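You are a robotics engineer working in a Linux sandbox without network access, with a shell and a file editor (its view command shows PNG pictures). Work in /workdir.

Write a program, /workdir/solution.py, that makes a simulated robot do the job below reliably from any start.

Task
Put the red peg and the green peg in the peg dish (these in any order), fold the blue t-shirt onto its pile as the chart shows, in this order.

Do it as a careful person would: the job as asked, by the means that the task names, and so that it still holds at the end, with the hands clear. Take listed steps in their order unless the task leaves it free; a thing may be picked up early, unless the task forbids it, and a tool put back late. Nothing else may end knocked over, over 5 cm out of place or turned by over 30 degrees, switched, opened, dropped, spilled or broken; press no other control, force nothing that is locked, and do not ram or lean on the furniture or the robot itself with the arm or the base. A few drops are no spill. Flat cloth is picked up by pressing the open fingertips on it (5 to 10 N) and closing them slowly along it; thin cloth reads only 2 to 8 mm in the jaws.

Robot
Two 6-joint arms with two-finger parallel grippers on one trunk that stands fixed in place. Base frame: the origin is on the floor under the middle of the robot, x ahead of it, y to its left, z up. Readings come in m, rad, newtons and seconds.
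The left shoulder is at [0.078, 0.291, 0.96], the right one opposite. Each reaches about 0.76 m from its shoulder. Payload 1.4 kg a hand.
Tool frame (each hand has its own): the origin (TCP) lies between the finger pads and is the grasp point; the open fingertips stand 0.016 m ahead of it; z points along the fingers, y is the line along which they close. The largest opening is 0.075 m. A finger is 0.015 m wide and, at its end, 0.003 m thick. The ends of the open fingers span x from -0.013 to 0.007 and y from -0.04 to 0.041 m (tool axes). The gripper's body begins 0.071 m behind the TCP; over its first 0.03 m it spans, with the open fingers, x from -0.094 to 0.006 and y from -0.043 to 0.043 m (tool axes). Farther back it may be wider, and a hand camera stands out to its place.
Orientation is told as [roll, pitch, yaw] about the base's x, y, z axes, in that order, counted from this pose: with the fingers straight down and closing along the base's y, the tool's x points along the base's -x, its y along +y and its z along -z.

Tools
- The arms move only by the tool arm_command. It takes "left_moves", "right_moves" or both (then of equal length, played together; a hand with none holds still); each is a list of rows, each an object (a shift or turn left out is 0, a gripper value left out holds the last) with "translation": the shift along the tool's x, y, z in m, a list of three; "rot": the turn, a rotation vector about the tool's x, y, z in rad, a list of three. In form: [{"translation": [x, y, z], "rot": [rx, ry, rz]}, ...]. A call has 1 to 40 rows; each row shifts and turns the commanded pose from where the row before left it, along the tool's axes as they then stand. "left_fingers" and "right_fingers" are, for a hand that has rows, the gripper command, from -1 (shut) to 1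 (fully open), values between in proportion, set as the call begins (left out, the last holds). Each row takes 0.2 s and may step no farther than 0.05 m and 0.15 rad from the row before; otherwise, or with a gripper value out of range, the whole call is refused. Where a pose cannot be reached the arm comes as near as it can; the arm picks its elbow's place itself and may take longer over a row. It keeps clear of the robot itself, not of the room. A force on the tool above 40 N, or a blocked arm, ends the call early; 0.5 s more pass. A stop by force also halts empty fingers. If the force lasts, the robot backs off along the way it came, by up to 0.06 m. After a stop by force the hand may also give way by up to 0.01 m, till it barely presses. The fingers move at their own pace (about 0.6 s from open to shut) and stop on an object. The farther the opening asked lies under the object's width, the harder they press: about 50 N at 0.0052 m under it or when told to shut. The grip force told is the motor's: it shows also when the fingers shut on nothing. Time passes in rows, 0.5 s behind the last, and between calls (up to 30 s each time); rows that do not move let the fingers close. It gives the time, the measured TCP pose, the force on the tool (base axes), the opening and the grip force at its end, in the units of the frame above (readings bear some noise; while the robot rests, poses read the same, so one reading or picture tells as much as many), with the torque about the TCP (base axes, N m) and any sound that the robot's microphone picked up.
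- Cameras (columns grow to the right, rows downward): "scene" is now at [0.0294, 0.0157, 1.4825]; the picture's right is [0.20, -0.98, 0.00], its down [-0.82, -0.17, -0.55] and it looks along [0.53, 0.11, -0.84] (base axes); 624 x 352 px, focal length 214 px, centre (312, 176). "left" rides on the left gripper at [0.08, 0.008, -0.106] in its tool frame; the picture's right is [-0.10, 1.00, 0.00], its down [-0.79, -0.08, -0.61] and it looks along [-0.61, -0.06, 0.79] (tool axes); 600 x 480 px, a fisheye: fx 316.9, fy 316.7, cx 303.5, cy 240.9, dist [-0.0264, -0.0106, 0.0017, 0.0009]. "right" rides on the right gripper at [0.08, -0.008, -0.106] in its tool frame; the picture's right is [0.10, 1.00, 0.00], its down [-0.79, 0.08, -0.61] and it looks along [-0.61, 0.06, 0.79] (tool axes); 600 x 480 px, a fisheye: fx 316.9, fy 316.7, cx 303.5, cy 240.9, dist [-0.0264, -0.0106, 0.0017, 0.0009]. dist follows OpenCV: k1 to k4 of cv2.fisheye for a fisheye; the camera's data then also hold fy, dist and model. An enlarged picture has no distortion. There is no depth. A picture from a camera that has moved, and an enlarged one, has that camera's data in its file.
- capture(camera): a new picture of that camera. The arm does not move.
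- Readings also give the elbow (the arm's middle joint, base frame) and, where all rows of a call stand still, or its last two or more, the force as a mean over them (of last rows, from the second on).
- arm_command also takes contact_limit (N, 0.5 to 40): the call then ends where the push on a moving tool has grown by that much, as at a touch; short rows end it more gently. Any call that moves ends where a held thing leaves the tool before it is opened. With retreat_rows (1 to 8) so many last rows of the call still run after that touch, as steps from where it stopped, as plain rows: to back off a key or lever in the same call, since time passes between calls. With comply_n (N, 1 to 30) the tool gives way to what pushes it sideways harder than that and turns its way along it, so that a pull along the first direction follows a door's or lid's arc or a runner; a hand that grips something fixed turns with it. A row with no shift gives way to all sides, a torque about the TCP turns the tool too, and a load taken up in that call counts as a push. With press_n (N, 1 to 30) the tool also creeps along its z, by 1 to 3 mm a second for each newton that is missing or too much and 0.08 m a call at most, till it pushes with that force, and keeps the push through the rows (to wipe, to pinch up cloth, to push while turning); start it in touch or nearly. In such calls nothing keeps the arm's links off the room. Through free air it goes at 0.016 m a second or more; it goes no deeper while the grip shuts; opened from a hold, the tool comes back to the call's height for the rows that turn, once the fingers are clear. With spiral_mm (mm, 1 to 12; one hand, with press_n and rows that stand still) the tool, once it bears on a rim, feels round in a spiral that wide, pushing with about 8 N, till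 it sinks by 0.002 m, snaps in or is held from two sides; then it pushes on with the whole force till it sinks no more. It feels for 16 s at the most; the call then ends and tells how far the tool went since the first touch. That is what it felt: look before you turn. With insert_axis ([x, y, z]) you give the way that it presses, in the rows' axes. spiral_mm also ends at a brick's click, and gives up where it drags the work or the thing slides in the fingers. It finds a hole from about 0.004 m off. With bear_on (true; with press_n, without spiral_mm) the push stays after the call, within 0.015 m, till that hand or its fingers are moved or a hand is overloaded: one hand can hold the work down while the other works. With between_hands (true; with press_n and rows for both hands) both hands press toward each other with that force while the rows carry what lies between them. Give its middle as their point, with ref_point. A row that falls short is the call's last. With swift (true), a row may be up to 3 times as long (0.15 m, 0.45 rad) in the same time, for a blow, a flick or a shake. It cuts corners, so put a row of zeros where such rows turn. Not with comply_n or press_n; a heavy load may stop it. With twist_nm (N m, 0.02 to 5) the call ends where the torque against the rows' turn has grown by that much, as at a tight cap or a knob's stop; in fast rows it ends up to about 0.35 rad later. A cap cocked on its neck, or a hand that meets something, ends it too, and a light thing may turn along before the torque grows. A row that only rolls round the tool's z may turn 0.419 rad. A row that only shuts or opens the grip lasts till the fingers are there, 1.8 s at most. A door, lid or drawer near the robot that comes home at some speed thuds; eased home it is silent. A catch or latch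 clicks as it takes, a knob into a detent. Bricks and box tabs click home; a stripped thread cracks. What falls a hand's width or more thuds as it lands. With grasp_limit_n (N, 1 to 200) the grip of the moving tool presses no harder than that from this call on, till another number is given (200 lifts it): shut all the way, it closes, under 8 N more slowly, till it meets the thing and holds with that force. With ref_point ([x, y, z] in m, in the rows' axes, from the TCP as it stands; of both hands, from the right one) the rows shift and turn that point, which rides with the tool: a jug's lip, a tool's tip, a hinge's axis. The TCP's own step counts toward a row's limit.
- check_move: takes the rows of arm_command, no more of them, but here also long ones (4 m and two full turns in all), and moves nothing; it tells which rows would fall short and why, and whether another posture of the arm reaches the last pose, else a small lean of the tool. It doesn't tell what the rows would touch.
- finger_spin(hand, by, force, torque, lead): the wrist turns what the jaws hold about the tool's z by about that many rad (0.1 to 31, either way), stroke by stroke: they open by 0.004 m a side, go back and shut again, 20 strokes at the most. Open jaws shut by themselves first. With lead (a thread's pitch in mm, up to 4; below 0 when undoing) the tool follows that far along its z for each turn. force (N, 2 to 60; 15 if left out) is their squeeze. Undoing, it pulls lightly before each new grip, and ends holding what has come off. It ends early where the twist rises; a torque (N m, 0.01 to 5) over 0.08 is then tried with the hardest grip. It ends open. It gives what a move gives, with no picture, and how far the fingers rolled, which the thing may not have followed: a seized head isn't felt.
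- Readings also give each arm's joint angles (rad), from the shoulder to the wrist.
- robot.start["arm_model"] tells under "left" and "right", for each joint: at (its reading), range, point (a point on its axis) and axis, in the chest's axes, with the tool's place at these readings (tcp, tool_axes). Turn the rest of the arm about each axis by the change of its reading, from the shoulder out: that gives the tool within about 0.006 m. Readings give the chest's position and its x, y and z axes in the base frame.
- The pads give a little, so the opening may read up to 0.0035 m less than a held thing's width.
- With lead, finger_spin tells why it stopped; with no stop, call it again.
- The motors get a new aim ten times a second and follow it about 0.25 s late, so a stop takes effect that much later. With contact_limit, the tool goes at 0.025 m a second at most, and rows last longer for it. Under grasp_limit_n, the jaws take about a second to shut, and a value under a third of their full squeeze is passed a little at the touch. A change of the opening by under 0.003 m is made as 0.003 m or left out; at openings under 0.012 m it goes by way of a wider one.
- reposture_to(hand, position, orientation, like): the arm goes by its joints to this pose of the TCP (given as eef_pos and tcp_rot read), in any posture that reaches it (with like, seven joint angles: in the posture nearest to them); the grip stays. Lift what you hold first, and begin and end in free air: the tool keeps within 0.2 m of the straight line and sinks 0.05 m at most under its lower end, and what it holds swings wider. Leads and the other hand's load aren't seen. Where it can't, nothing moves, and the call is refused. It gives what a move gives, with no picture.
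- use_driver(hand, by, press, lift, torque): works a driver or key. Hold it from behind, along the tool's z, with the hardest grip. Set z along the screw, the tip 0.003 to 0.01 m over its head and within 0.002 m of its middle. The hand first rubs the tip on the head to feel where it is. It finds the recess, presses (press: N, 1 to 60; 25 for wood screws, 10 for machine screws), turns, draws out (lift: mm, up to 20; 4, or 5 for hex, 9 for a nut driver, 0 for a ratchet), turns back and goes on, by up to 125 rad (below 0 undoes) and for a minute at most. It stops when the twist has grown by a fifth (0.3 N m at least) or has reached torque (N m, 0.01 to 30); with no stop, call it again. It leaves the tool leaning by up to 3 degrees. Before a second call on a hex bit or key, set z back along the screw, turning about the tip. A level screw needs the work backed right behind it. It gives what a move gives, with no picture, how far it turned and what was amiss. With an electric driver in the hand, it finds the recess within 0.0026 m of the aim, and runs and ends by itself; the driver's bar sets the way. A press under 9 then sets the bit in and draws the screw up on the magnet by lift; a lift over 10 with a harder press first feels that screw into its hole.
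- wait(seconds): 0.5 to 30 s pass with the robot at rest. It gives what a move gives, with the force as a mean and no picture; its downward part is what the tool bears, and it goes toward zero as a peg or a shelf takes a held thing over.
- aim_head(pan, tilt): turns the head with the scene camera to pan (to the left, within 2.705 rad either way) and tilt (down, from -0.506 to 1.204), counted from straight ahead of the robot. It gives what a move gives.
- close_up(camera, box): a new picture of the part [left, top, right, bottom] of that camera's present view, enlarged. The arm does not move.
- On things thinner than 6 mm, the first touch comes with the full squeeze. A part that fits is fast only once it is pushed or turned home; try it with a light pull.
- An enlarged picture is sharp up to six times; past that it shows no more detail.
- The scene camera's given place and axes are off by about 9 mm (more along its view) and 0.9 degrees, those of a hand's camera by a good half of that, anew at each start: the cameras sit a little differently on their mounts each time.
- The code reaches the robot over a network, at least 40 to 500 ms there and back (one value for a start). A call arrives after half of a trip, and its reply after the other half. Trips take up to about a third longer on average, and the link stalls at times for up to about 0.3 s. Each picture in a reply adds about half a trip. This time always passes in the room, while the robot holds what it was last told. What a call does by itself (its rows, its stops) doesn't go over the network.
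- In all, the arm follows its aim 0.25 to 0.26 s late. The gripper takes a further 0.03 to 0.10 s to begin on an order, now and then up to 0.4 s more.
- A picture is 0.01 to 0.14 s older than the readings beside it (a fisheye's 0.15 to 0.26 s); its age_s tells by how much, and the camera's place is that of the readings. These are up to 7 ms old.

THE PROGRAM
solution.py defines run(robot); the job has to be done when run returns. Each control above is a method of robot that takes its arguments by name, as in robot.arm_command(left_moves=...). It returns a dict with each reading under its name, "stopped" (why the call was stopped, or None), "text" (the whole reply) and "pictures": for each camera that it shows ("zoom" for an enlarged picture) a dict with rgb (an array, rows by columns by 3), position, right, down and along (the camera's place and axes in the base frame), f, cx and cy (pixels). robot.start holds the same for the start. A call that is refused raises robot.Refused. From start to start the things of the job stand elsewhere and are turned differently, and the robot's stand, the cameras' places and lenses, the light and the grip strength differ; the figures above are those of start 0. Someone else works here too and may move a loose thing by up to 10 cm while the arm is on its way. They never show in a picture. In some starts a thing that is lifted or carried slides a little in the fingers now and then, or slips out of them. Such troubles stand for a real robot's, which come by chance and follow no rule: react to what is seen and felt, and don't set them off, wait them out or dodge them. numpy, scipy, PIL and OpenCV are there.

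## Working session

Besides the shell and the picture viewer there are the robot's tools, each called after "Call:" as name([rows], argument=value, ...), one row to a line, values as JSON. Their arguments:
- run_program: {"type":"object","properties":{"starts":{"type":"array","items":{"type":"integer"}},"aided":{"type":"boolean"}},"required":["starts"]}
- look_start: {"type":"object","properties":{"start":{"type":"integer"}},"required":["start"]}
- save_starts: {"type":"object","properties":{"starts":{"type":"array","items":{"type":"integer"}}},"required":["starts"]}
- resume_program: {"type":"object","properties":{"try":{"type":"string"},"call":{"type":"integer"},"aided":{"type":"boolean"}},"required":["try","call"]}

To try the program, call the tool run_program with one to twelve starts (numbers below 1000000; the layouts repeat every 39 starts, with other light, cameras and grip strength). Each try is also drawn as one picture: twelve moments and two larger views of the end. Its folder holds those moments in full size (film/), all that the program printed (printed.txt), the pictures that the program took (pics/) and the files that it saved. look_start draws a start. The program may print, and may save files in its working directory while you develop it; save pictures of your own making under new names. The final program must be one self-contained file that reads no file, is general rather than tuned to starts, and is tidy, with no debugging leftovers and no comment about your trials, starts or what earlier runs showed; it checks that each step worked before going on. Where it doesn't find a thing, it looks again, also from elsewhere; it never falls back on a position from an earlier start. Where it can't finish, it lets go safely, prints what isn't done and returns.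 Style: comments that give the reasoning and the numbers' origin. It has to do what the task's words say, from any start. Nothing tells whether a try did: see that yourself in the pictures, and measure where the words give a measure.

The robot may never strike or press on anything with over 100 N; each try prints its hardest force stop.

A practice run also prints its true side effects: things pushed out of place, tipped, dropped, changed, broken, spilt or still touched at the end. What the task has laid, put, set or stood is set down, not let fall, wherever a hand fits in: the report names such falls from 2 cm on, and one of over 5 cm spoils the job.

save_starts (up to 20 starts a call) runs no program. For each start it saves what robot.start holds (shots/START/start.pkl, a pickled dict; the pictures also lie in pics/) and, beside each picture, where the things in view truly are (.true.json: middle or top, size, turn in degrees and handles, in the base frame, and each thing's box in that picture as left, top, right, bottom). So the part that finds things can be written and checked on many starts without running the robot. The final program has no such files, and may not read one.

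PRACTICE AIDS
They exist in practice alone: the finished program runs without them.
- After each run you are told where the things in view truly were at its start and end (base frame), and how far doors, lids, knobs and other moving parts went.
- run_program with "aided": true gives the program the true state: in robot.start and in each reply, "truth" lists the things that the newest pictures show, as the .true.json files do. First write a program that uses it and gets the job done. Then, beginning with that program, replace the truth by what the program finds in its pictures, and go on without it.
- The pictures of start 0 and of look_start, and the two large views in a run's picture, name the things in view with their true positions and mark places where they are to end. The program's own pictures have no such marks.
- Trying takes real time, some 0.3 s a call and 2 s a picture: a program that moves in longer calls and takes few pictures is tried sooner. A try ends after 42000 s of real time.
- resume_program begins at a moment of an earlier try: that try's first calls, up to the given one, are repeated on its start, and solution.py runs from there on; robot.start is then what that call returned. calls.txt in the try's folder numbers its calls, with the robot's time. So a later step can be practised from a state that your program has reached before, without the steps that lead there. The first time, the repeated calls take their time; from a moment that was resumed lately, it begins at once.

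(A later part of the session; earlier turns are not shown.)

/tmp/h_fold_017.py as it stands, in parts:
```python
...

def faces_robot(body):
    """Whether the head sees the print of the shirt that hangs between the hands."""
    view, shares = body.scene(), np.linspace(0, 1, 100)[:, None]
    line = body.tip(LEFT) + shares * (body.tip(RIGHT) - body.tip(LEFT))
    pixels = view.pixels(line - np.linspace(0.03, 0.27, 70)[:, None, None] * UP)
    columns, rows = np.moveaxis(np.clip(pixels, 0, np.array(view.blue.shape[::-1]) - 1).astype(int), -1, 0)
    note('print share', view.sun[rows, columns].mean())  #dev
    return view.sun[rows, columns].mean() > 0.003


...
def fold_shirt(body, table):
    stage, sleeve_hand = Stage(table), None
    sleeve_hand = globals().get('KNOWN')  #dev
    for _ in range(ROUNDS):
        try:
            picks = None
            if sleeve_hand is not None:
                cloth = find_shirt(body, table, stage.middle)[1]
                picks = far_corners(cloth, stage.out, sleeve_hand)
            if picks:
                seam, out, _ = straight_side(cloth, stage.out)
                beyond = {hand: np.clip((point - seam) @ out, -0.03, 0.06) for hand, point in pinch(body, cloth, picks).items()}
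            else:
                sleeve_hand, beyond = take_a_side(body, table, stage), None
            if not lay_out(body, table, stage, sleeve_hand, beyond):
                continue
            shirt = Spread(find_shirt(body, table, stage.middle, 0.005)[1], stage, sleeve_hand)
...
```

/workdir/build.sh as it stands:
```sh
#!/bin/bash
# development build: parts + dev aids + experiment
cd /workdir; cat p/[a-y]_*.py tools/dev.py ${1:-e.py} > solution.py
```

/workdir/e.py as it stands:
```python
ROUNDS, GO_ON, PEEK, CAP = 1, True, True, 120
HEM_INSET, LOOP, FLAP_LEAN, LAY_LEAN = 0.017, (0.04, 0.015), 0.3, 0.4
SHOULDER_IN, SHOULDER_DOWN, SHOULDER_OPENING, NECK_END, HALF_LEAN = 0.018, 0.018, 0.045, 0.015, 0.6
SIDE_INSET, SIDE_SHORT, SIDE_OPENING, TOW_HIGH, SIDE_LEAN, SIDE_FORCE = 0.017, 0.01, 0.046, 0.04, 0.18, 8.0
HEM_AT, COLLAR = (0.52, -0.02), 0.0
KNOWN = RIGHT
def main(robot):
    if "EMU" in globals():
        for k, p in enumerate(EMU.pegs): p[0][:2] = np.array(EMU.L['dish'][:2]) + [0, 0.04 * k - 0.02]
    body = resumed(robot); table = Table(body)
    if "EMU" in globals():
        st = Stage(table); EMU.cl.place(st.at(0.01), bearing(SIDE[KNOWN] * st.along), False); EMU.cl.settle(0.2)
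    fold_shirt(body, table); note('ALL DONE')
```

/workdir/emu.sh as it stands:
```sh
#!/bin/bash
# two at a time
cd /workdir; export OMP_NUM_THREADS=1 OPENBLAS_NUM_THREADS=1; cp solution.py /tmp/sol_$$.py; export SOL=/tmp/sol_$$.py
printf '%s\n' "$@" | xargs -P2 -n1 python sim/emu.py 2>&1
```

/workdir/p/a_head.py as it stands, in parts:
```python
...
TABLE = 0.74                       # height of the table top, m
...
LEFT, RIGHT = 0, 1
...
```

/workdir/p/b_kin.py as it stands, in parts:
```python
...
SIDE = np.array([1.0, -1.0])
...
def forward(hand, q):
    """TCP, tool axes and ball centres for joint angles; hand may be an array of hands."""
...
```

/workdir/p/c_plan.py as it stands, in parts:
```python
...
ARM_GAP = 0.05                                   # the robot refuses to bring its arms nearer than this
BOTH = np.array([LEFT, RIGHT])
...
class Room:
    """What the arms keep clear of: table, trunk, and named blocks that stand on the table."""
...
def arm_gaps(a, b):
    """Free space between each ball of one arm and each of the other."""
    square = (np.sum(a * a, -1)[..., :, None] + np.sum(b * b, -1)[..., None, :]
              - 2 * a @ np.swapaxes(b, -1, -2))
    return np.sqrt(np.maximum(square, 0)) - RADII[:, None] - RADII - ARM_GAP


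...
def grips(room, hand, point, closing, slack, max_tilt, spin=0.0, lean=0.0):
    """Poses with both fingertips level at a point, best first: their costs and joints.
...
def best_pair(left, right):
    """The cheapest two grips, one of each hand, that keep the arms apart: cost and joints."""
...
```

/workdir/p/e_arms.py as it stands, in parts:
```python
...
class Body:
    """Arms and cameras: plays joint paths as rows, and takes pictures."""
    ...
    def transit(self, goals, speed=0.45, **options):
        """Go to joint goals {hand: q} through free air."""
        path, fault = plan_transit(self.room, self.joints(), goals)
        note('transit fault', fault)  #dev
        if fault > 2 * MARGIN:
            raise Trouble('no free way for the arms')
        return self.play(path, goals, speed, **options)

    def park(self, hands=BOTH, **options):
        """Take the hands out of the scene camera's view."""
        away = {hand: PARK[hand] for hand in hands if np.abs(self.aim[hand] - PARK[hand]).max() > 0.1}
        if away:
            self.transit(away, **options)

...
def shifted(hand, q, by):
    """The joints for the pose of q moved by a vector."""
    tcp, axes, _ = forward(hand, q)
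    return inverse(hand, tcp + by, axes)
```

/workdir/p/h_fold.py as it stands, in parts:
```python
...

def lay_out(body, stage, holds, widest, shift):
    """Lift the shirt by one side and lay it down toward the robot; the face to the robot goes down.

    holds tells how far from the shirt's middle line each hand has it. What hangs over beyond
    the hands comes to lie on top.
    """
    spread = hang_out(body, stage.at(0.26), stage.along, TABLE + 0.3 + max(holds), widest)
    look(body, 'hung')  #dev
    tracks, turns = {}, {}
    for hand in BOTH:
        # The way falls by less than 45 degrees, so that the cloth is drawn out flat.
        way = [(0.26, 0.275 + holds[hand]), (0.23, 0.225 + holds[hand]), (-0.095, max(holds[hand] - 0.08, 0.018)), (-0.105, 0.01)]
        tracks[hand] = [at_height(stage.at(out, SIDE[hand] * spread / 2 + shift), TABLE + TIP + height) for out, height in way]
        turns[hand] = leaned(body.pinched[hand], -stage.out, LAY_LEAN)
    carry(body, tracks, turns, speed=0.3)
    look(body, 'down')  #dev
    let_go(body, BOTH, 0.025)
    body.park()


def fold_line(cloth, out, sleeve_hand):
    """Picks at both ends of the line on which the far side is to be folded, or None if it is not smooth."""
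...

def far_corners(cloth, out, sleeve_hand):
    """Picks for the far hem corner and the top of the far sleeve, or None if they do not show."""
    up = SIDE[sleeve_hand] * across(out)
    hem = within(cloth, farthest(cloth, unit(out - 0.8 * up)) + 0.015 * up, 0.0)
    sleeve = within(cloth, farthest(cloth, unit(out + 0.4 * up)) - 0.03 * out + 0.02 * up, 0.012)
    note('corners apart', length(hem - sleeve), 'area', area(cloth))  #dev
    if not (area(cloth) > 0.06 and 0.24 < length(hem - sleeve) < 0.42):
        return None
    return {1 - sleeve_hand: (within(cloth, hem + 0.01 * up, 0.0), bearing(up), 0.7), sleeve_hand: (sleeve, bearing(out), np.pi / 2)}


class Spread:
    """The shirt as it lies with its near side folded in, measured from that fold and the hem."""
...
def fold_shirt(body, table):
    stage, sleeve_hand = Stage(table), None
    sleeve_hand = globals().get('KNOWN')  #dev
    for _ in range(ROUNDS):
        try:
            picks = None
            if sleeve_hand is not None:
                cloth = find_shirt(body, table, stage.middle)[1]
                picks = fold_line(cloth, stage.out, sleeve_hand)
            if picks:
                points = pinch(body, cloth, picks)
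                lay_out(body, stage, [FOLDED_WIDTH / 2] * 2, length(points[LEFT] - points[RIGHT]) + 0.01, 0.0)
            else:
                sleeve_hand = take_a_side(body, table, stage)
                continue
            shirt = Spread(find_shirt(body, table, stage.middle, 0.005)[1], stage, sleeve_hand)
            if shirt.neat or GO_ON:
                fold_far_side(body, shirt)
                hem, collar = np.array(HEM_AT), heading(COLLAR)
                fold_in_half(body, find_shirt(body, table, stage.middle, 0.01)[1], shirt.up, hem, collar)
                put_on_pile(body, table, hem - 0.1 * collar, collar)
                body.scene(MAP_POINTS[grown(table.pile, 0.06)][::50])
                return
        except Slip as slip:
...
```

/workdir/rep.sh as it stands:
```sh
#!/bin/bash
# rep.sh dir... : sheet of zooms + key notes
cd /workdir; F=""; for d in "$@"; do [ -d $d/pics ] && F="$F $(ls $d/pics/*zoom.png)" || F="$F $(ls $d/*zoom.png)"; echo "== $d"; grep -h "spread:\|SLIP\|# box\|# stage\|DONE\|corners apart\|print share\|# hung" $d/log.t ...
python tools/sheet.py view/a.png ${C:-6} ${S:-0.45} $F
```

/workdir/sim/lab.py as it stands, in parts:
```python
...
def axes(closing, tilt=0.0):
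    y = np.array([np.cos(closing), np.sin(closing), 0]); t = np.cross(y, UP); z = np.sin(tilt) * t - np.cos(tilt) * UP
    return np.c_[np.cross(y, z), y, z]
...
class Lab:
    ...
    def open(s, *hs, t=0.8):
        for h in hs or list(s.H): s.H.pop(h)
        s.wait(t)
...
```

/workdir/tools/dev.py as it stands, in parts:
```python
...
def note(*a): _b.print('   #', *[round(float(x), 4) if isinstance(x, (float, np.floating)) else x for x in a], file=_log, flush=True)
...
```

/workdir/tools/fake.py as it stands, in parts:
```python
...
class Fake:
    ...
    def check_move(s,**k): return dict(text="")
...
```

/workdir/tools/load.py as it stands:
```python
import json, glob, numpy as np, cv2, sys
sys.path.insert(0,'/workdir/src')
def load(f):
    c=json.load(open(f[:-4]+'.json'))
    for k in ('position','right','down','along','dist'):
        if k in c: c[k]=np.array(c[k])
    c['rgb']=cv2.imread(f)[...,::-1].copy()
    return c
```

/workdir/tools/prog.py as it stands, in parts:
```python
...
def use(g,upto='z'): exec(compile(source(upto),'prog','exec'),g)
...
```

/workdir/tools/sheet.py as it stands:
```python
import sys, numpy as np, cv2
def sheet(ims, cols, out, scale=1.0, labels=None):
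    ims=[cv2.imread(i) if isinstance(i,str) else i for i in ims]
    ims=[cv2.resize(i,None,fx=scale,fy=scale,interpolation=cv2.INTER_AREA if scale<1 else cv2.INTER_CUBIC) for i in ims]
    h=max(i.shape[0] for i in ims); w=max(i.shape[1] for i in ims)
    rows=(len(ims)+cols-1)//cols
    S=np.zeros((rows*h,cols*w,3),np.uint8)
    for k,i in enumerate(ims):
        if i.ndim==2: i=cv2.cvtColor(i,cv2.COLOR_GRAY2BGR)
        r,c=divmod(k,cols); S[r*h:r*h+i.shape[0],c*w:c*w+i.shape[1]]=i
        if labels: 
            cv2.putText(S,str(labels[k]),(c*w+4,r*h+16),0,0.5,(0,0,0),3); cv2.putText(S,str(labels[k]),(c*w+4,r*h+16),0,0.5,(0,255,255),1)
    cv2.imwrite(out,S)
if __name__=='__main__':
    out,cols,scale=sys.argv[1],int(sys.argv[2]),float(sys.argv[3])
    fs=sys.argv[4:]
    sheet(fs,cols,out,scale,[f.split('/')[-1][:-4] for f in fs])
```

View /workdir/view/a.png

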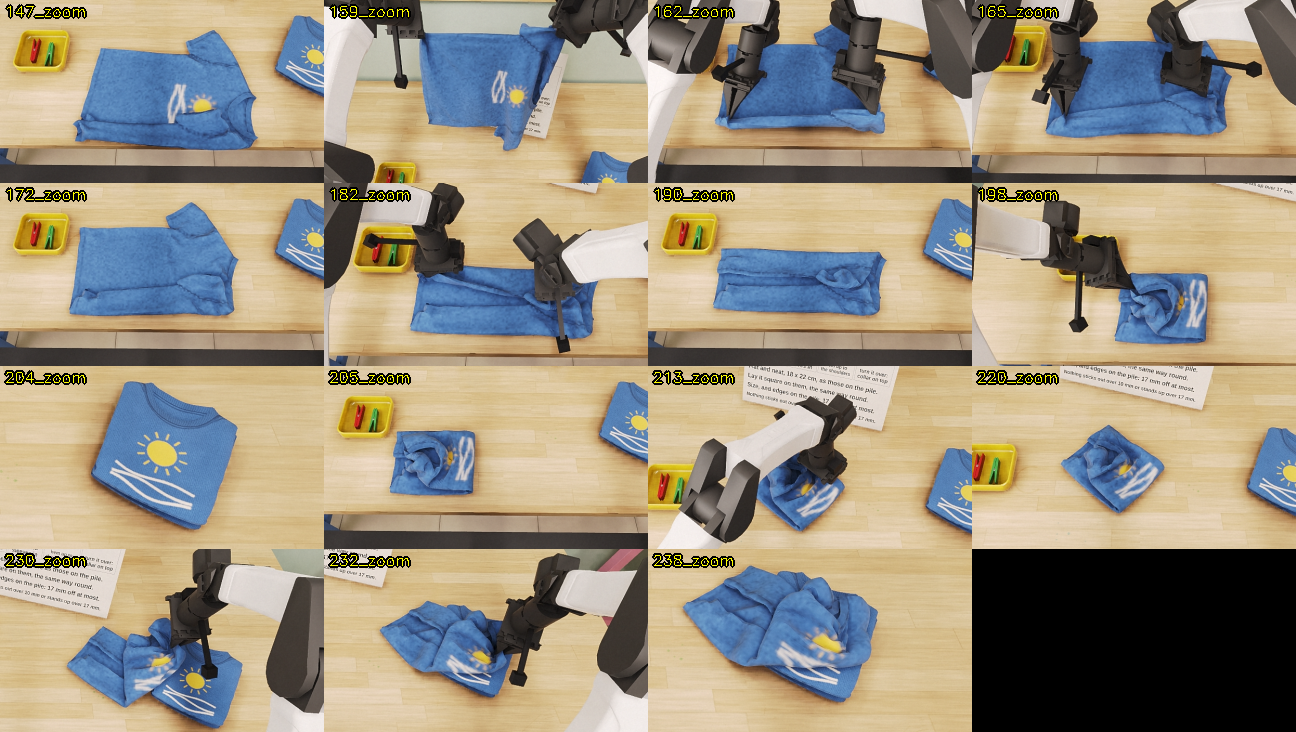

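```bash
cd /workdir && rm -f view/a.png; python tools/sheet.py view/a.png 2 1.05 runs/017_start19/pics/{172,190,205,159}_zoom.png; grep -v "lag mm\|fault\|mount" runs/017_start19/log.txt | cut -c1-260 | sed -n '76,125p'
```

```text
   # pinch 0 [0.502 0.207] closing 0.4387 tilt 0.0
 31 t=None cpu 0.1 real 3 capture camera=right
   # shift [-0.007  0.006] misfit 0.0133
   # pinch 1 [ 0.586 -0.084] closing 90.4387 tilt 0.375
 32 t=201.9 cpu 0.1 real 42 arm_command left_moves=8 right_moves=8
      l p=[0.494 0.208 0.758] F=[-2.0, 0.0, 6.2] w=0.04
      r p=[ 0.565 -0.074  0.758] F=[2.2, 1.3, 6.6] w=0.0396
 33 t=203.9 cpu 0.0 real 72 arm_command left_moves=3 left_fingers=-1.0 right_moves=3 right_fingers=-1.0
      l p=[0.491 0.209 0.758] F=[-1.1, -1.1, 8.1] w=0.0026
      r p=[ 0.565 -0.073  0.757] F=[-6.6, -3.1, 4.9] w=0.0033
 34 t=None cpu 0.0 real 7 capture camera=left
 35 t=None cpu 0.0 real 9 capture camera=right
   # far flap 0 0.0541
   # far flap 1 0.128
 36 t=207.1 cpu 0.0 real 65 arm_command left_moves=9 right_moves=9
      l p=[0.404 0.21  0.776] F=[1.4, -1.5, 0.8] w=0.0026
      r p=[ 0.343 -0.069  0.779] F=[1.8, 0.6, 1.7] w=0.0033
 37 t=None cpu 0.0 real 9 close_up camera=scene box=[181, 132, 401, 256]
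   # TRUE down {'own_corners': [[0.341, 0.204, 0.745], [0.404, 0.238, 0.761], [0.37, -0.071, 0.759], [0.357, -0.121, 0.746]], 'neck': [0.362, -0.175, 0.742], 'lies_open': 0.46, 'top_z': 0.791} tips [0.404 0.21  0.76 ] [ 0.348 -0.068  0.764]
 38 t=None cpu 0.0 real 14 capture camera=left
 39 t=None cpu 0.0 real 12 capture camera=right
 40 t=209.7 cpu 0.0 real 35 arm_command left_moves=3 left_fingers=0.07 right_moves=3 right_fingers=0.07
      l p=[0.403 0.21  0.776] F=[0.1, 0.7, 0.6] w=0.0396
      r p=[ 0.342 -0.07   0.777] F=[0.1, -0.7, 1.2] w=0.0403
 41 t=210.8 cpu 0.0 real 26 arm_command left_moves=2 right_moves=2
      l p=[0.409 0.211 0.831] F=[-1.5, 0.5, -0.7] w=0.0396
      r p=[ 0.342 -0.067  0.833] F=[-0.5, -0.1, -2.2] w=0.0403
 42 t=None cpu 0.0 real 6 capture camera=left
 43 t=None cpu 0.0 real 3 capture camera=right
 44 t=214.1 cpu 0.0 real 7 arm_command left_moves=9 right_moves=9 swift=True
      l p=[0.161 0.471 1.044] F=[1.4, 1.1, 1.0] w=0.0396
      r p=[ 0.161 -0.468  1.044] F=[0.5, -1.0, -1.7] w=0.0403
 45 t=None cpu 0.0 real 1 close_up camera=scene box=[191, 141, 432, 273]
   # TRUE seen {'own_corners': [[0.341, 0.204, 0.745], [0.374, 0.241, 0.756], [0.372, -0.093, 0.761], [0.358, -0.121, 0.746]], 'neck': [0.362, -0.175, 0.742], 'lies_open': 0.46, 'top_z': 0.786} tips [0.163 0.474 1.029] [ 0.163 -0.471  1.028]
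   # strip 0.1663 0.4136 [np.float64(0.164), np.float64(0.164), np.float64(0.164), np.float64(0.162), np.float64(0.166)]
 46 t=217.5 cpu 0.1 real 9 arm_command left_moves=11 left_fingers=0.07 swift=True
      l p=[ 0.342 -0.152  0.829] F=[-5.2, 8.3, 0.0] w=0.0396
 47 t=None cpu 0.0 real 2 capture camera=left
   # shift [ 0.008 -0.008] misfit 0.0141
   # pinch 0 [ 0.351 -0.152] closing 87.5739 tilt 0.3
 48 t=220.4 cpu 0.1 real 36 arm_command left_moves=8
      l p=[ 0.361 -0.159  0.766] F=[3.0, -6.1, 10.2] w=0.0396
 49 t=222.2 cpu 0.0 real 36 arm_command left_moves=3 left_fingers=-1.0
      l p=[ 0.361 -0.15   0.765] F=[0.4, -1.5, 12.3] w=0.0033
 50 t=None cpu 0.0 real 8 capture camera=left
 51 t=225.8 cpu 0.1 real 85 arm_command left_moves=12
      l p=[0.385 0.211 0.793] F=[-0.6, -0.1, 2.4] w=0.0033
 52 t=None cpu 0.0 real 5 close_up camera=scene box=[143, 126, 363, 250]
   # TRUE down {'own_corners': [[0.339, 0.204, 0.746], [0.372, 0.241, 0.756], [0.382, 0.158, 0.75], [0.373, 0.18, 0.776]], 'neck': [0.383, 0.189, 0.778], 'lies_open': 0.24, 'top_z': 0.822} tips [0.389 0.202 0.78 ] [ 0.163 -0.471  1.029]
 53 t=None cpu 0.0 real 8 capture camera=left
```

View /workdir/view/a.png

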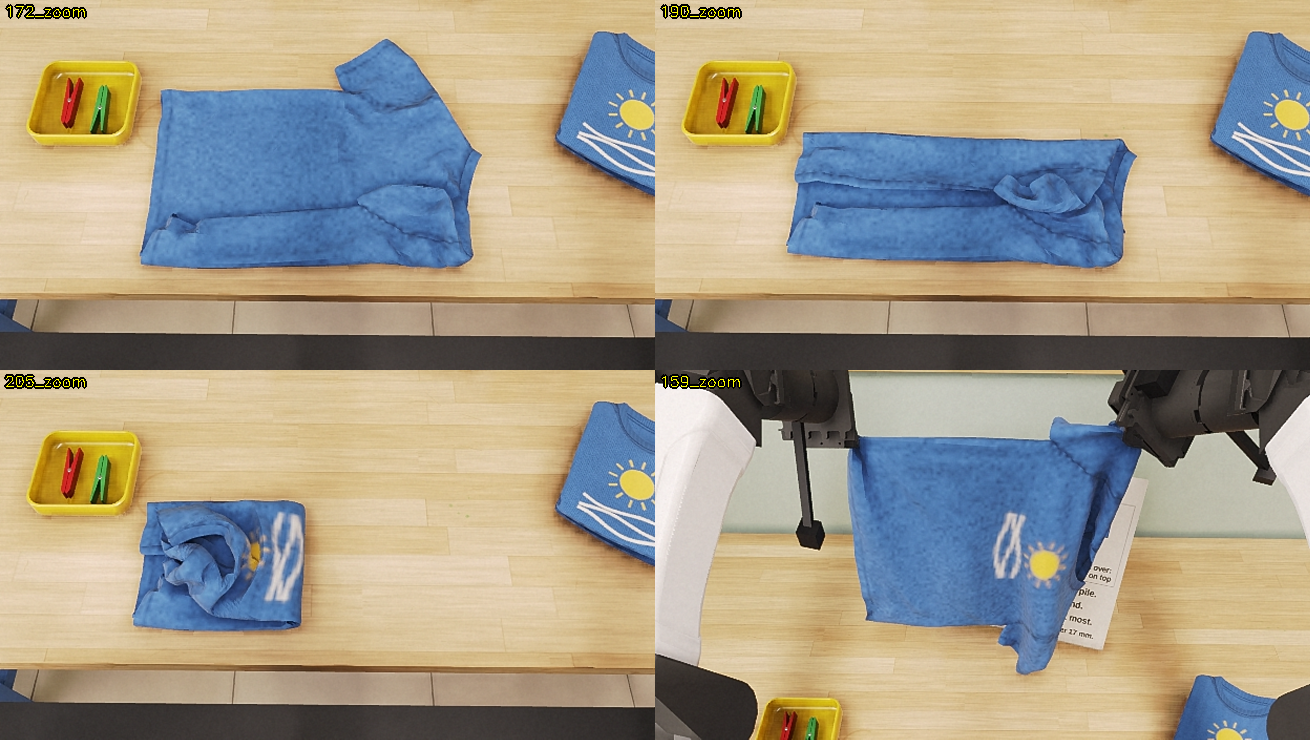

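```bash
cd /workdir && cp p/h_fold.py /tmp/h_fold_foldline.py && python - <<'E'
import re
s=open('p/h_fold.py').read(); o=open('/tmp/h_fold_017.py').read()
a=o[o.index('def faces_robot'):o.index('def far_corners')]
s=s[:s.index('def lay_out')]+a+s[s.index('def far_corners'):]
old=s[s.index("                picks = fold_line(cloth"):s.index("            shirt = Spread(find")]
new=o[o.index("                picks = far_corners(cloth"):o.index("            shirt = Spread(find")]
s=s.replace(old,new)
open('p/h_fold.py','w').write(s)
e=open('e.py').read().replace("HEM_INSET, LOOP, FLAP_LEAN, LAY_LEAN = 0.017, (0.04, 0.015), 0.3, 0.4","HEM_INSET, LOOP, NEAR_LOOP, FLAP_LEAN = 0.017, (0.04, 0.015), (0.012, 0.02), 0.3")
open('e.py','w').write(e)
E
./build.sh; EMU="dict(kc=30,Lb=.009,yld=4)" ./emu.sh 19; grep -v "lag mm\|mount" /tmp/emu/19/log.txt | cut -c1-170 | sed -n '/# spread: /,$p' | grep -v "capture\|TRUE"; rm -f view/a.png; C=4 S=0.52 ./rep.sh /tmp/emu/19
```

```text
19 t=91 awake 48 calls 88 real 37 [(44.6, 'arms meet')] pegs [20, 20] 
   # spread: area 0.1058 length 0.4268 span 0.326 widths [0.24  0.238] straight 0.378 neat True hem skew 1.6408
   # transit fault -0.0
 29 t=28.8 cpu 0.1 real 0 arm_command left_moves=10 left_fingers=0.07 right_moves=10 right_fingers=0.07 swift=True
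      l p=[0.473 0.192 0.829] F=[1.7, -1.3, -1.1] w=0.04
      r p=[ 0.57  -0.074  0.824] F=[-1.0, 1.0, -0.7] w=0.04
   # shift [ 0.004 -0.001] misfit 0.0204
   # pinch 0 [0.471 0.194] closing 2.5323 tilt 0.0
   # shift [0.018 0.002] misfit 0.0235
   # pinch 1 [ 0.568 -0.072] closing 92.5323 tilt 0.375
   # press fault 0.0006
 32 t=31.9 cpu 0.1 real 0 arm_command left_moves=9 right_moves=9
      l p=[0.477 0.192 0.762] F=[-0.9, 0.5, 6.3] w=0.04
      r p=[ 0.578 -0.069  0.757] F=[0.5, -3.5, 4.6] w=0.04
 33 t=33.2 cpu 0.0 real 1 arm_command left_moves=3 left_fingers=-1.0 right_moves=3 right_fingers=-1.0
      l p=[0.477 0.191 0.762] F=[-1.5, 2.0, 11.8] w=0.0032
      r p=[ 0.577 -0.069  0.757] F=[0.4, -1.4, 5.8] w=0.0034
   # far way 0 0.0308
   # far way 1 0.2149
   # lead fault 0.0001
 36 t=36.3 cpu 0.0 real 1 arm_command left_moves=9 right_moves=9
      l p=[0.445 0.188 0.774] F=[1.1, -1.0, 0.9] w=0.0032
      r p=[ 0.359 -0.076  0.77 ] F=[0.5, 0.2, -0.2] w=0.0034
 37 t=None cpu 0.0 real 0 close_up camera=scene box=[186, 124, 406, 248]
 38 t=37.9 cpu 0.0 real 1 arm_command left_moves=3 left_fingers=0.07 right_moves=3 right_fingers=0.07
      l p=[0.445 0.189 0.774] F=[-1.8, 3.3, -1.1] w=0.04
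      r p=[ 0.357 -0.079  0.768] F=[0.3, 1.2, 3.9] w=0.04
   # lead fault 0.0008
 39 t=39.0 cpu 0.0 real 0 arm_command left_moves=2 right_moves=2
      l p=[0.445 0.189 0.823] F=[-0.5, 0.8, -1.3] w=0.04
      r p=[ 0.357 -0.08   0.816] F=[0.4, 0.2, 0.6] w=0.04
   # transit fault -0.0
 42 t=42.1 cpu 0.0 real 0 arm_command left_moves=9 right_moves=9 swift=True
      l p=[0.16  0.47  1.037] F=[-1.8, 0.2, 0.4] w=0.04
      r p=[ 0.161 -0.47   1.037] F=[-0.6, -1.9, -3.1] w=0.04
 43 t=None cpu 0.0 real 0 close_up camera=scene box=[191, 141, 432, 273]
   # strip 0.2002 0.412 [0.21  0.202 0.198 0.196 0.186]
   # transit fault 0.0022
 44 t=45.3 cpu 0.1 real 0 arm_command left_moves=11 left_fingers=0.2 right_moves=11 right_fingers=0.2 swift=True
      l p=[ 0.269 -0.166  0.83 ] F=[-0.2, 0.8, 1.2] w=0.045
      r p=[ 0.445 -0.175  0.821] F=[2.0, -1.7, 2.0] w=0.045
   # shift [ 0.004 -0.005] misfit 0.0186
   # pinch 0 [ 0.272 -0.17 ] closing 63.8026 tilt 0.375
   # shift [ 0.014 -0.002] misfit 0.0187
   # pinch 1 [ 0.437 -0.172] closing 132.5575 tilt 0.075
   # press fault 0.0141
 47 t=48.4 cpu 0.1 real 0 arm_command left_moves=9 right_moves=9
      l p=[ 0.272 -0.174  0.762] F=[0.3, 0.9, 8.1] w=0.045
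      r p=[ 0.451 -0.174  0.757] F=[0.4, -1.9, 7.8] w=0.045
 48 t=49.7 cpu 0.0 real 1 arm_command left_moves=3 left_fingers=-1.0 right_moves=3 right_fingers=-1.0
      l p=[ 0.273 -0.174  0.762] F=[0.3, 1.1, 8.4] w=0.0032
      r p=[ 0.45  -0.174  0.757] F=[0.4, -1.2, 8.9] w=0.006
   # shoulders 0.1763 hung 0.378
   # lead fault 0.0047
 51 t=55.6 cpu 0.1 real 4 arm_command left_moves=23 right_moves=23
      l p=[0.562 0.066 1.165] F=[0.9, -1.1, -0.5] w=0.0032
      r p=[ 0.573 -0.101  1.158] F=[-0.6, 3.0, -1.5] w=0.006
 52 t=None cpu 0.0 real 0 close_up camera=scene box=[165, 21, 473, 195]
   # lead fault 0.0025
 55 t=59.6 cpu 0.0 real 2 arm_command left_moves=12 right_moves=12
      l p=[0.302 0.065 0.948] F=[0.3, -1.3, -0.4] w=0.0032
      r p=[ 0.31  -0.1    0.945] F=[-0.8, 3.1, 0.1] w=0.006
 56 t=None cpu 0.0 real 0 close_up camera=scene box=[209, 138, 429, 262]
   # lead fault 0.0014
 59 t=64.0 cpu 0.1 real 2 arm_command left_moves=14 right_moves=14
      l p=[0.519 0.066 0.784] F=[-0.4, -0.1, -0.2] w=0.0032
      r p=[ 0.524 -0.102  0.781] F=[-2.2, 1.4, 0.8] w=0.006
 60 t=None cpu 0.0 real 0 close_up camera=scene box=[208, 98, 428, 222]
 63 t=66.2 cpu 0.0 real 1 arm_command left_moves=3 left_fingers=-0.33 right_moves=3 right_fingers=-0.33
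      l p=[0.519 0.07  0.783] F=[0.3, -1.9, 1.2] w=0.025
      r p=[ 0.524 -0.106  0.78 ] F=[-1.0, -2.8, -0.7] w=0.025
   # lead fault 0.0005
 64 t=67.3 cpu 0.0 real 0 arm_command left_moves=2 right_moves=2
      l p=[0.559 0.07  0.841] F=[-1.7, 1.8, 0.4] w=0.025
      r p=[ 0.562 -0.104  0.838] F=[-0.6, 1.4, -1.4] w=0.025
   # transit fault -0.0
 67 t=70.6 cpu 0.0 real 0 arm_command left_moves=10 right_moves=10 swift=True
      l p=[0.162 0.47  1.04 ] F=[0.1, 2.1, -0.2] w=0.025
      r p=[ 0.161 -0.47   1.04 ] F=[1.3, -1.9, -0.4] w=0.025
 68 t=None cpu 0.0 real 0 close_up camera=scene box=[379, 141, 473, 232]
 69 t=None cpu 0.2 real 0 close_up camera=scene box=[201, 134, 434, 259]
   # package [0.46  0.012] 1.1459 0.2993 0.2034 fill 0.896
   # tow cost 1.8923 fault -0.0638 travel 0.5058 tangents 0.0163 0.008
   # transit fault -0.0
 70 t=72.7 cpu 0.1 real 0 arm_command right_moves=4 right_fingers=0.23 swift=True
      r p=[ 0.398 -0.519  0.877] F=[-0.1, -1.8, 1.5] w=0.046
   # pile shift [0.005 0.002] sun [ 0.462 -0.414] -31.6294
   # transit fault -0.0
 72 t=74.9 cpu 0.1 real 0 arm_command right_moves=6 right_fingers=0.23 swift=True
      r p=[ 0.476 -0.127  0.823] F=[-1.8, -1.1, 3.4] w=0.046
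   # shift [ 0.017 -0.002] misfit 0.0158
   # pinch 1 [ 0.463 -0.121] closing 91.1459 tilt 0.18
   # press fault 0.0002
 74 t=77.3 cpu 0.1 real 0 arm_command right_moves=7
      r p=[ 0.476 -0.126  0.755] F=[-1.1, -2.2, 9.3] w=0.046
 75 t=78.6 cpu 0.0 real 1 arm_command right_moves=3 right_fingers=-1.0
      r p=[ 0.476 -0.127  0.755] F=[2.4, -0.6, 7.6] w=0.0072
   # side reads 0.0072
   # lead fault 0.0002
 77 t=81.4 cpu 0.0 real 2 arm_command right_moves=9
      r p=[ 0.492 -0.299  0.833] F=[-0.2, 1.0, 0.4] w=0.0072
 78 t=None cpu 0.0 real 0 close_up camera=scene box=[283, 99, 503, 223]
   # lead fault 0.0009
 79 t=85.0 cpu 0.0 real 3 arm_command right_moves=13
      r p=[ 0.41  -0.522  0.809] F=[0.4, -0.9, -0.9] w=0.0072
 80 t=None cpu 0.0 real 0 close_up camera=scene box=[350, 120, 570, 244]
 82 t=86.9 cpu 0.0 real 1 arm_command right_moves=3 right_fingers=0.23
      r p=[ 0.41  -0.522  0.808] F=[-1.9, 0.1, 1.1] w=0.046
   # lead fault 0.0008
 83 t=88.0 cpu 0.0 real 0 arm_command right_moves=2
      r p=[ 0.409 -0.521  0.856] F=[-0.4, -0.4, 1.8] w=0.046
   # transit fault -0.0
 85 t=89.8 cpu 0.0 real 0 arm_command right_moves=4 swift=True
      r p=[ 0.162 -0.47   1.04 ] F=[-0.6, -1.0, -0.3] w=0.046
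 86 t=None cpu 0.0 real 0 close_up camera=scene box=[374, 138, 479, 238]
   # ALL DONE
== /tmp/emu/19
stage [0.38 0.  ] -0.0 cost 0.0243|stage [0.38 0.  ] -0.0 cost 0.0243|corners apart 0.3037 area 0.1315|print share 0.0177|spread: area 0.1058 length 0.4268 span 0.326 widths [0.24  0.238] straight 0.378 neat True hem skew 1.6408|ALL DONE|
```

View /workdir/view/a.png

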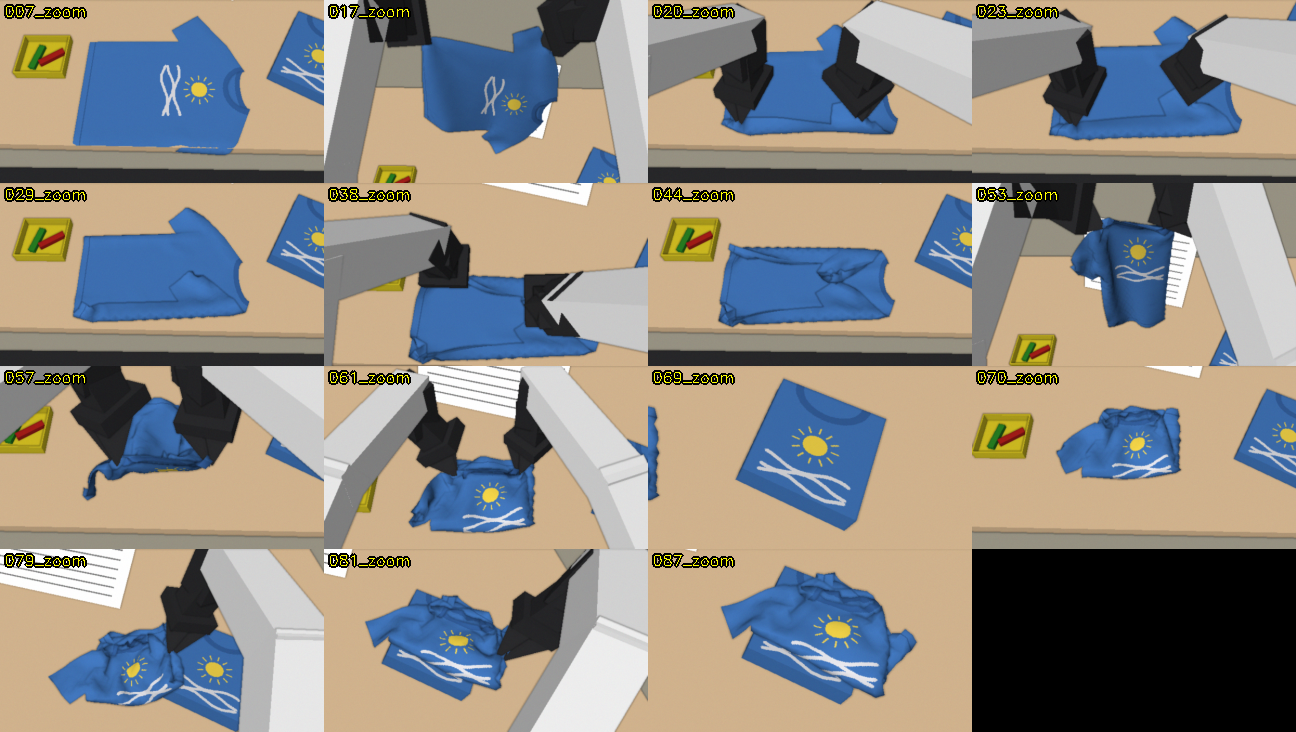

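```bash
cd /workdir && cat tools/prog.py && cat > /tmp/t.py <<'E'
import sys; sys.path.insert(0,'tools'); import prog, numpy as np
G={}; prog.use(G,'d'); globals().update(G)
np.set_printoptions(precision=3,suppress=True)
room=Room()
for x0,y0 in ((0.29,-0.16),(0.31,-0.16),(0.29,-0.11),(0.33,-0.11)):
  print(x0,y0)
  for a in (0,0.3,0.5,0.7,0.9,1.2,1.57):
    o={}
    for h in BOTH:
        p=np.array([x0+0.154*h,y0,TABLE]); o[h]=grips(room,h,p,-np.pi/2-SIDE[h]*a,0.15,0.45,SIDE[h]*-np.pi/2)
    c,q=best_pair(o[0],o[1])
    if q is None: print('  ',a,len(o[0][0]),len(o[1][0]),None); continue
    f=[forward(h,q[h]) for h in BOTH]
    print('  ',a,'cost %.2f gap %.3f'%(c,arm_gaps(f[0][2],f[1][2]).min()+0.05),'z',f[0][1][:,2],f[1][1][:,2],'x',f[0][1][:,0],f[1][1][:,0],'roll',q[0][5].round(2),q[1][5].round(2))
E
python /tmp/t.py
```

```text
import glob,sys,json,numpy as np,cv2
sys.path.insert(0,'/workdir/tools')
from load import load
from sheet import sheet
np.set_printoptions(precision=3,suppress=True,linewidth=200)
def source(upto='z'): return ''.join(open(f).read() for f in sorted(glob.glob('/workdir/p/[a-z]_*.py')) if f.split('/')[-1][0]<=upto)
def use(g,upto='z'): exec(compile(source(upto),'prog','exec'),g)
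def things(n): return sum((json.load(open(f'/workdir/shots/{n%39}/pics/000_{c}.true.json'))['things'] for c in ('scene','left','right')),[])
def clear():
    out={}
    for d in sorted(glob.glob('/workdir/runs/005*')+glob.glob('/workdir/runs/009*')):
        out[int(d.split('start')[1])]=sorted(glob.glob(d+'/pics/*_scene.png'))[1]
    return out
def show(m): 
    m=m if m.ndim==3 else np.repeat(m[...,None].astype(np.uint8)*255,3,2)
    return np.ascontiguousarray(m[::-1,::-1,::-1])
0.29 -0.16
   0 cost inf gap -0.013 z [ 0.075  0.006 -0.997] [ 0.  0. -1.] x [-0.994 -0.085 -0.075] [-1.  0. -0.] roll 1.14 0.32
   0.3 cost inf gap -0.008 z [ 0.141 -0.05  -0.989] [ 0.  0. -1.] x [-0.931  0.332 -0.149] [-0.955 -0.296 -0.   ] roll 0.74 0.04
   0.5 cost inf gap -0.003 z [ 0.13  -0.074 -0.989] [ 0.  0. -1.] x [-0.857  0.493 -0.149] [-0.878 -0.479 -0.   ] roll 0.56 -0.14
   0.7 cost 1.97 gap 0.050 z [ 0.339 -0.273 -0.9  ] [ 0.103  0.108 -0.989] x [-0.701  0.565 -0.435] [-0.684 -0.714 -0.149] roll 0.42 -0.44
   0.9 cost 1.58 gap 0.050 z [ 0.234 -0.282 -0.931] [ 0.04   0.063 -0.997] x [-0.594  0.716 -0.366] [-0.533 -0.843 -0.075] roll 0.22 -0.61
   1.2 cost 1.37 gap 0.061 z [ 0.166 -0.402 -0.9  ] [ 0.  0. -1.] x [-0.344  0.832 -0.435] [-0.362 -0.932 -0.   ] roll -0.07 -0.77
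   1.57 cost 1.72 gap 0.053 z [ 0.016 -0.366 -0.931] [-0.014  0.223 -0.975] x [-0.041  0.93  -0.366] [ 0.062 -0.973 -0.223] roll -0.41 -1.27
0.31 -0.16
   0 cost inf gap -0.005 z [ 0.223  0.    -0.975] [ 0.  0. -1.] x [-0.975 -0.    -0.223] [-1.  0. -0.] roll 1.06 0.3
   0.3 cost inf gap -0.002 z [ 0.212 -0.07  -0.975] [ 0.  0. -1.] x [-0.925  0.308 -0.223] [-0.955 -0.296 -0.   ] roll 0.74 0.03
   0.5 cost inf gap 0.004 z [ 0.196 -0.107 -0.975] [ 0.  0. -1.] x [-0.855  0.467 -0.223] [-0.878 -0.479 -0.   ] roll 0.56 -0.15
   0.7 cost 2.02 gap 0.052 z [ 0.333 -0.28  -0.9  ] [ 0.049  0.056 -0.997] x [-0.689  0.58  -0.435] [-0.658 -0.749 -0.075] roll 0.37 -0.48
   0.9 cost 1.64 gap 0.051 z [ 0.27  -0.341 -0.9  ] [ 0.093  0.117 -0.989] x [-0.56   0.705 -0.435] [-0.615 -0.775 -0.149] roll 0.17 -0.54
   1.2 cost 1.48 gap 0.056 z [ 0.158 -0.405 -0.9  ] [ 0.027  0.07  -0.997] x [-0.326  0.839 -0.435] [-0.361 -0.929 -0.075] roll -0.12 -0.81
   1.57 cost 1.87 gap 0.054 z [ 0.028 -0.434 -0.9  ] [-0.009  0.149 -0.989] x [-0.059  0.899 -0.435] [ 0.063 -0.987 -0.149] roll -0.43 -1.26
0.29 -0.11
   0 cost inf gap -0.027 z [-0.075 -0.    -0.997] [ 0.  0. -1.] x [-0.997  0.     0.075] [-1. -0. -0.] roll 0.96 0.42
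   0.3 cost inf gap -0.021 z [-0.072  0.022 -0.997] [ 0.  0. -1.] x [-0.953  0.295  0.075] [-0.955 -0.296 -0.   ] roll 0.68 0.14
   0.5 cost inf gap -0.007 z [ 0. -0. -1.] [ 0.  0. -1.] x [-0.878  0.479 -0.   ] [-0.878 -0.479 -0.   ] roll 0.51 -0.04
   0.7 cost 2.05 gap 0.051 z [ 0.333 -0.28  -0.9  ] [ 0.101  0.11  -0.989] x [-0.689  0.58  -0.435] [-0.668 -0.729 -0.149] roll 0.36 -0.35
   0.9 cost 1.58 gap 0.055 z [ 0.278 -0.335 -0.9  ] [ 0.  0. -1.] x [-0.575  0.693 -0.435] [-0.57  -0.822 -0.   ] roll 0.18 -0.46
   1.2 cost 1.39 gap 0.061 z [ 0.166 -0.402 -0.9  ] [ 0.  0. -1.] x [-0.344  0.832 -0.435] [-0.362 -0.932 -0.   ] roll -0.12 -0.68
   1.57 cost 1.68 gap 0.050 z [ 0.032 -0.365 -0.931] [ 0.003  0.149 -0.989] x [-0.08   0.927 -0.366] [-0.022 -0.989 -0.149] roll -0.42 -1.05
0.33 -0.11
   0 cost inf gap -0.016 z [ 0. -0. -1.] [ 0.  0. -1.] x [-1.  0. -0.] [-1.  0. -0.] roll 0.92 0.39
   0.3 cost inf gap -0.009 z [ 0.072 -0.022 -0.997] [ 0.  0. -1.] x [-0.953  0.295 -0.075] [-0.955 -0.296 -0.   ] roll 0.65 0.11
   0.5 cost inf gap -0.017 z [ 0.066 -0.036 -0.997] [ 0.  0. -1.] x [-0.875  0.478 -0.075] [-0.878 -0.479 -0.   ] roll 0.46 -0.07
   0.7 cost 1.92 gap 0.051 z [ 0.35  -0.258 -0.9  ] [ 0.052  0.054 -0.997] x [-0.725  0.535 -0.435] [-0.69  -0.72  -0.075] roll 0.35 -0.36
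   0.9 cost 1.57 gap 0.052 z [ 0.27  -0.341 -0.9  ] [ 0.  0. -1.] x [-0.56   0.705 -0.435] [-0.587 -0.809 -0.   ] roll 0.09 -0.48
   1.2 cost 1.50 gap 0.056 z [ 0.158 -0.405 -0.9  ] [ 0.027  0.07  -0.997] x [-0.326  0.839 -0.435] [-0.361 -0.929 -0.075] roll -0.21 -0.73
   1.57 cost 2.06 gap 0.054 z [ 0.038 -0.433 -0.9  ] [ 0.003  0.149 -0.989] x [-0.078  0.897 -0.435] [-0.022 -0.989 -0.149] roll -0.49 -1.09
```

```bash
cd /workdir && cat > e3.py <<'E'
def main(robot):
    global ARM_GAP
    body = Body(robot); body.park(); room = body.room
    for a, x0, y0 in ((0.7, 0.29, -0.16), (0.9, 0.29, -0.16), (1.2, 0.29, -0.16), (1.57, 0.29, -0.16), (0.4, 0.29, -0.16), (0.8, 0.3, -0.11)):
        o = {h: grips(room, h, np.array([x0 + 0.19 * h, y0, TABLE + 0.1]), -np.pi / 2 - SIDE[h] * a, 0.1, 0.45, SIDE[h] * -np.pi / 2) for h in BOTH}
        c, q = best_pair(o[0], o[1])
        if q is None: note('none', a); continue
        try: body.transit(q)
        except Trouble as t: note(t); continue
        q = body.aim.copy(); axes = forward(RIGHT, q[RIGHT])[1]
        for d in ([-1, 0, 0], [-0.7, 0.7, 0], [-0.7, -0.7, 0]):
            step = 0.005 * np.array(d)
            gaps = [arm_gaps(forward(LEFT, q[LEFT])[2], forward(RIGHT, shifted(RIGHT, q[RIGHT], k * step))[2]) for k in range(1, 25)]
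            note('a', a, 'way', d, 'gaps', np.array([g.min() + 0.05 for g in gaps]), [tuple(int(i) for i in np.unravel_index(g.argmin(), g.shape)) for g in gaps[::4]])
            if 'EMU' not in globals(): robot.check_move(right_moves=[{'translation': (axes.T @ step).tolist()}] * 24)
        body.park()
E
./build.sh e3.py; ./emu.sh 19; grep "# a\|none\|no free" /tmp/emu/19/log.txt | cut -c1-330
```

```text
19 t=37 awake 0 calls 15 real 1 [(20.8, 'arms meet')] pegs [149, 552] 
   # a 0.7 way [-1, 0, 0] gaps [ 0.048  0.047  0.047  0.047  0.045  0.042  0.039  0.036  0.034  0.031  0.027  0.023  0.018  0.014  0.011  0.007  0.003 -0.001 -0.004 -0.007 -0.01  -0.012 -0.013 -0.013] [(17, 14), (4, 11), (4, 11), (4, 12), (3, 11), (3, 11)]
   # a 0.7 way [-0.7, 0.7, 0] gaps [ 0.046  0.044  0.042  0.04   0.038  0.034  0.03   0.025  0.02   0.016  0.011  0.007  0.002 -0.002 -0.006 -0.01  -0.013 -0.016 -0.018 -0.019 -0.019 -0.018 -0.017 -0.021] [(17, 14), (17, 14), (4, 11), (4, 11), (4, 11), (4, 11)]
   # a 0.7 way [-0.7, -0.7, 0] gaps [0.05  0.051 0.053 0.055 0.056 0.058 0.06  0.062 0.059 0.056 0.053 0.051 0.049 0.046 0.045 0.043 0.042 0.04  0.04  0.039 0.039 0.039 0.039 0.04 ] [(17, 14), (17, 14), (4, 8), (4, 8), (4, 8), (4, 8)]
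   # a 0.9 way [-1, 0, 0] gaps [ 0.057  0.057  0.057  0.058  0.056  0.054  0.049  0.045  0.04   0.036  0.031  0.027  0.022  0.018  0.013  0.009  0.005  0.001 -0.002 -0.005 -0.008 -0.011 -0.014 -0.018] [(17, 14), (17, 15), (4, 8), (4, 8), (4, 8), (4, 8)]
   # a 0.9 way [-0.7, 0.7, 0] gaps [ 0.055  0.053  0.051  0.049  0.048  0.046  0.044  0.04   0.035  0.031  0.026  0.022  0.017  0.013  0.009  0.005  0.001 -0.003 -0.006 -0.009 -0.011 -0.013 -0.013 -0.013] [(17, 14), (17, 14), (4, 11), (4, 11), (4, 11), (4, 11)]
   # a 0.9 way [-0.7, -0.7, 0] gaps [0.058 0.06  0.063 0.065 0.065 0.062 0.059 0.056 0.053 0.05  0.048 0.045 0.043 0.041 0.04  0.038 0.037 0.037 0.036 0.036 0.035 0.034 0.032 0.031] [(17, 14), (4, 8), (4, 8), (4, 8), (4, 8), (4, 6)]
   # a 1.2 way [-1, 0, 0] gaps [ 0.066  0.065  0.063  0.061  0.059  0.054  0.05   0.045  0.04   0.036  0.031  0.026  0.022  0.017  0.013  0.009  0.005  0.001 -0.003 -0.006 -0.009 -0.012 -0.015 -0.019] [(17, 15), (4, 8), (4, 8), (4, 8), (4, 8), (4, 8)]
   # a 1.2 way [-0.7, 0.7, 0] gaps [0.065 0.062 0.059 0.056 0.053 0.049 0.046 0.044 0.041 0.038 0.035 0.032 0.029 0.027 0.024 0.022 0.019 0.017 0.014 0.012 0.01  0.008 0.004 0.001] [(17, 14), (17, 15), (17, 15), (17, 15), (17, 15), (17, 15)]
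   # a 1.2 way [-0.7, -0.7, 0] gaps [0.068 0.069 0.07  0.069 0.066 0.063 0.06  0.057 0.054 0.052 0.049 0.047 0.045 0.044 0.042 0.039 0.036 0.034 0.031 0.029 0.028 0.026 0.024 0.021] [(17, 14), (4, 8), (4, 8), (4, 8), (4, 6), (4, 6)]
   # a 1.57 way [-1, 0, 0] gaps [ 0.062  0.06   0.058  0.057  0.055  0.054  0.053  0.052  0.049  0.044  0.039  0.034  0.029  0.024  0.019  0.014  0.01   0.005  0.    -0.005 -0.009 -0.014 -0.018 -0.022] [(17, 15), (17, 15), (6, 6), (6, 6), (6, 6), (6, 6)]
   # a 1.57 way [-0.7, 0.7, 0] gaps [ 0.06   0.057  0.054  0.051  0.047  0.044  0.041  0.038  0.035  0.032  0.029  0.027  0.024  0.021  0.019  0.016  0.014  0.011  0.009  0.007  0.005  0.002 -0.002 -0.006] [(17, 14), (17, 15), (17, 15), (17, 15), (17, 15), (17, 15)]
   # a 1.57 way [-0.7, -0.7, 0] gaps [0.064 0.065 0.066 0.067 0.068 0.069 0.069 0.066 0.063 0.059 0.055 0.051 0.048 0.044 0.041 0.038 0.035 0.031 0.027 0.023 0.019 0.015 0.012 0.009] [(17, 14), (17, 15), (4, 6), (6, 4), (6, 4), (4, 4)]
   # a 0.4 way [-1, 0, 0] gaps [ 0.008  0.007  0.007  0.006  0.006  0.006  0.006  0.001 -0.003 -0.008 -0.013 -0.017 -0.021 -0.025 -0.028 -0.029 -0.028 -0.025 -0.023 -0.028 -0.031 -0.033 -0.031 -0.028] [(17, 14), (17, 14), (3, 11), (3, 11), (3, 11), (5, 11)]
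   # a 0.4 way [-0.7, 0.7, 0] gaps [ 0.007  0.004  0.002 -0.    -0.003 -0.005 -0.007 -0.009 -0.011 -0.016 -0.02  -0.023 -0.026 -0.027 -0.027 -0.024 -0.023 -0.024 -0.025 -0.025 -0.026 -0.026 -0.027 -0.027] [(17, 14), (17, 14), (4, 11), (4, 11), (17, 14), (17, 14)]
   # a 0.4 way [-0.7, -0.7, 0] gaps [0.01  0.011 0.013 0.014 0.016 0.017 0.017 0.015 0.013 0.011 0.01  0.009 0.009 0.009 0.01  0.011 0.013 0.015 0.018 0.02  0.023 0.026 0.027 0.028] [(17, 14), (17, 14), (3, 11), (3, 11), (3, 11), (3, 11)]
   # a 0.8 way [-1, 0, 0] gaps [ 0.066  0.063  0.06   0.056  0.053  0.048  0.044  0.04   0.035  0.031  0.027  0.023  0.02   0.016  0.012  0.008  0.004  0.001 -0.003 -0.006 -0.009 -0.011 -0.013 -0.017] [(4, 11), (4, 12), (4, 12), (4, 12), (4, 8), (4, 8)]
   # a 0.8 way [-0.7, 0.7, 0] gaps [ 0.065  0.06   0.056  0.051  0.046  0.041  0.037  0.032  0.027  0.023  0.018  0.014  0.01   0.005  0.001 -0.002 -0.006 -0.009 -0.011 -0.013 -0.014 -0.015 -0.014 -0.018] [(17, 14), (4, 11), (4, 11), (4, 11), (4, 11), (4, 11)]
   # a 0.8 way [-0.7, -0.7, 0] gaps [0.069 0.07  0.07  0.068 0.064 0.061 0.058 0.055 0.052 0.049 0.047 0.045 0.043 0.041 0.039 0.038 0.037 0.036 0.036 0.036 0.036 0.036 0.035 0.034] [(17, 14), (4, 8), (4, 8), (4, 8), (4, 8), (4, 8)]
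```

Call:
run_program(starts=[19], aided=true)

```text
start 19: the program ran to its end; ended at 5 s after 3 calls; force stops 0; side effects: none; picture: runs/018_start19/film.png
truly, at the start (base frame, m): peg middle [0.386, 0.204, 0.748], turned 125.0 degrees; peg dish top [0.48, 0.33, 0.744], turned -90.0 degrees; peg middle [0.357, -0.207, 0.748], turned -14.0 degrees; blue t-shirt middle [0.456, 0.001, 0.766], its own corners (two of the hem, then the upper outer ends) [[0.471, -0.011, 0.741], [0.458, 0.055, 0.741], [0.45, 0.096, 0.745], [0.494, -0.09, 0.741]], the middle of its top edge [0.495, 0.11, 0.741], 24% lying open; folded blue t-shirt middle [0.475, -0.41, 0.771], turned -120.0 degrees; folded blue t-shirt middle [0.479, -0.418, 0.75], turned -122.0 degrees; peg dish middle [0.48, 0.33, 0.755], turned -90.0 degrees
truly, at the end (base frame, m): peg middle [0.386, 0.204, 0.748], turned 125.0 degrees; peg dish top [0.48, 0.33, 0.744], turned -90.0 degrees; peg middle [0.357, -0.207, 0.748], turned -14.0 degrees; blue t-shirt middle [0.456, 0.001, 0.766], its own corners (two of the hem, then the upper outer ends) [[0.471, -0.011, 0.741], [0.458, 0.055, 0.741], [0.45, 0.096, 0.745], [0.494, -0.09, 0.741]], the middle of its top edge [0.495, 0.11, 0.741], 24% lying open; folded blue t-shirt middle [0.475, -0.41, 0.771], turned -120.0 degrees; folded blue t-shirt middle [0.479, -0.418, 0.75], turned -122.0 degrees; folding chart middle [0.828, -0.042, 0.873], turned -106.0 degrees
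```

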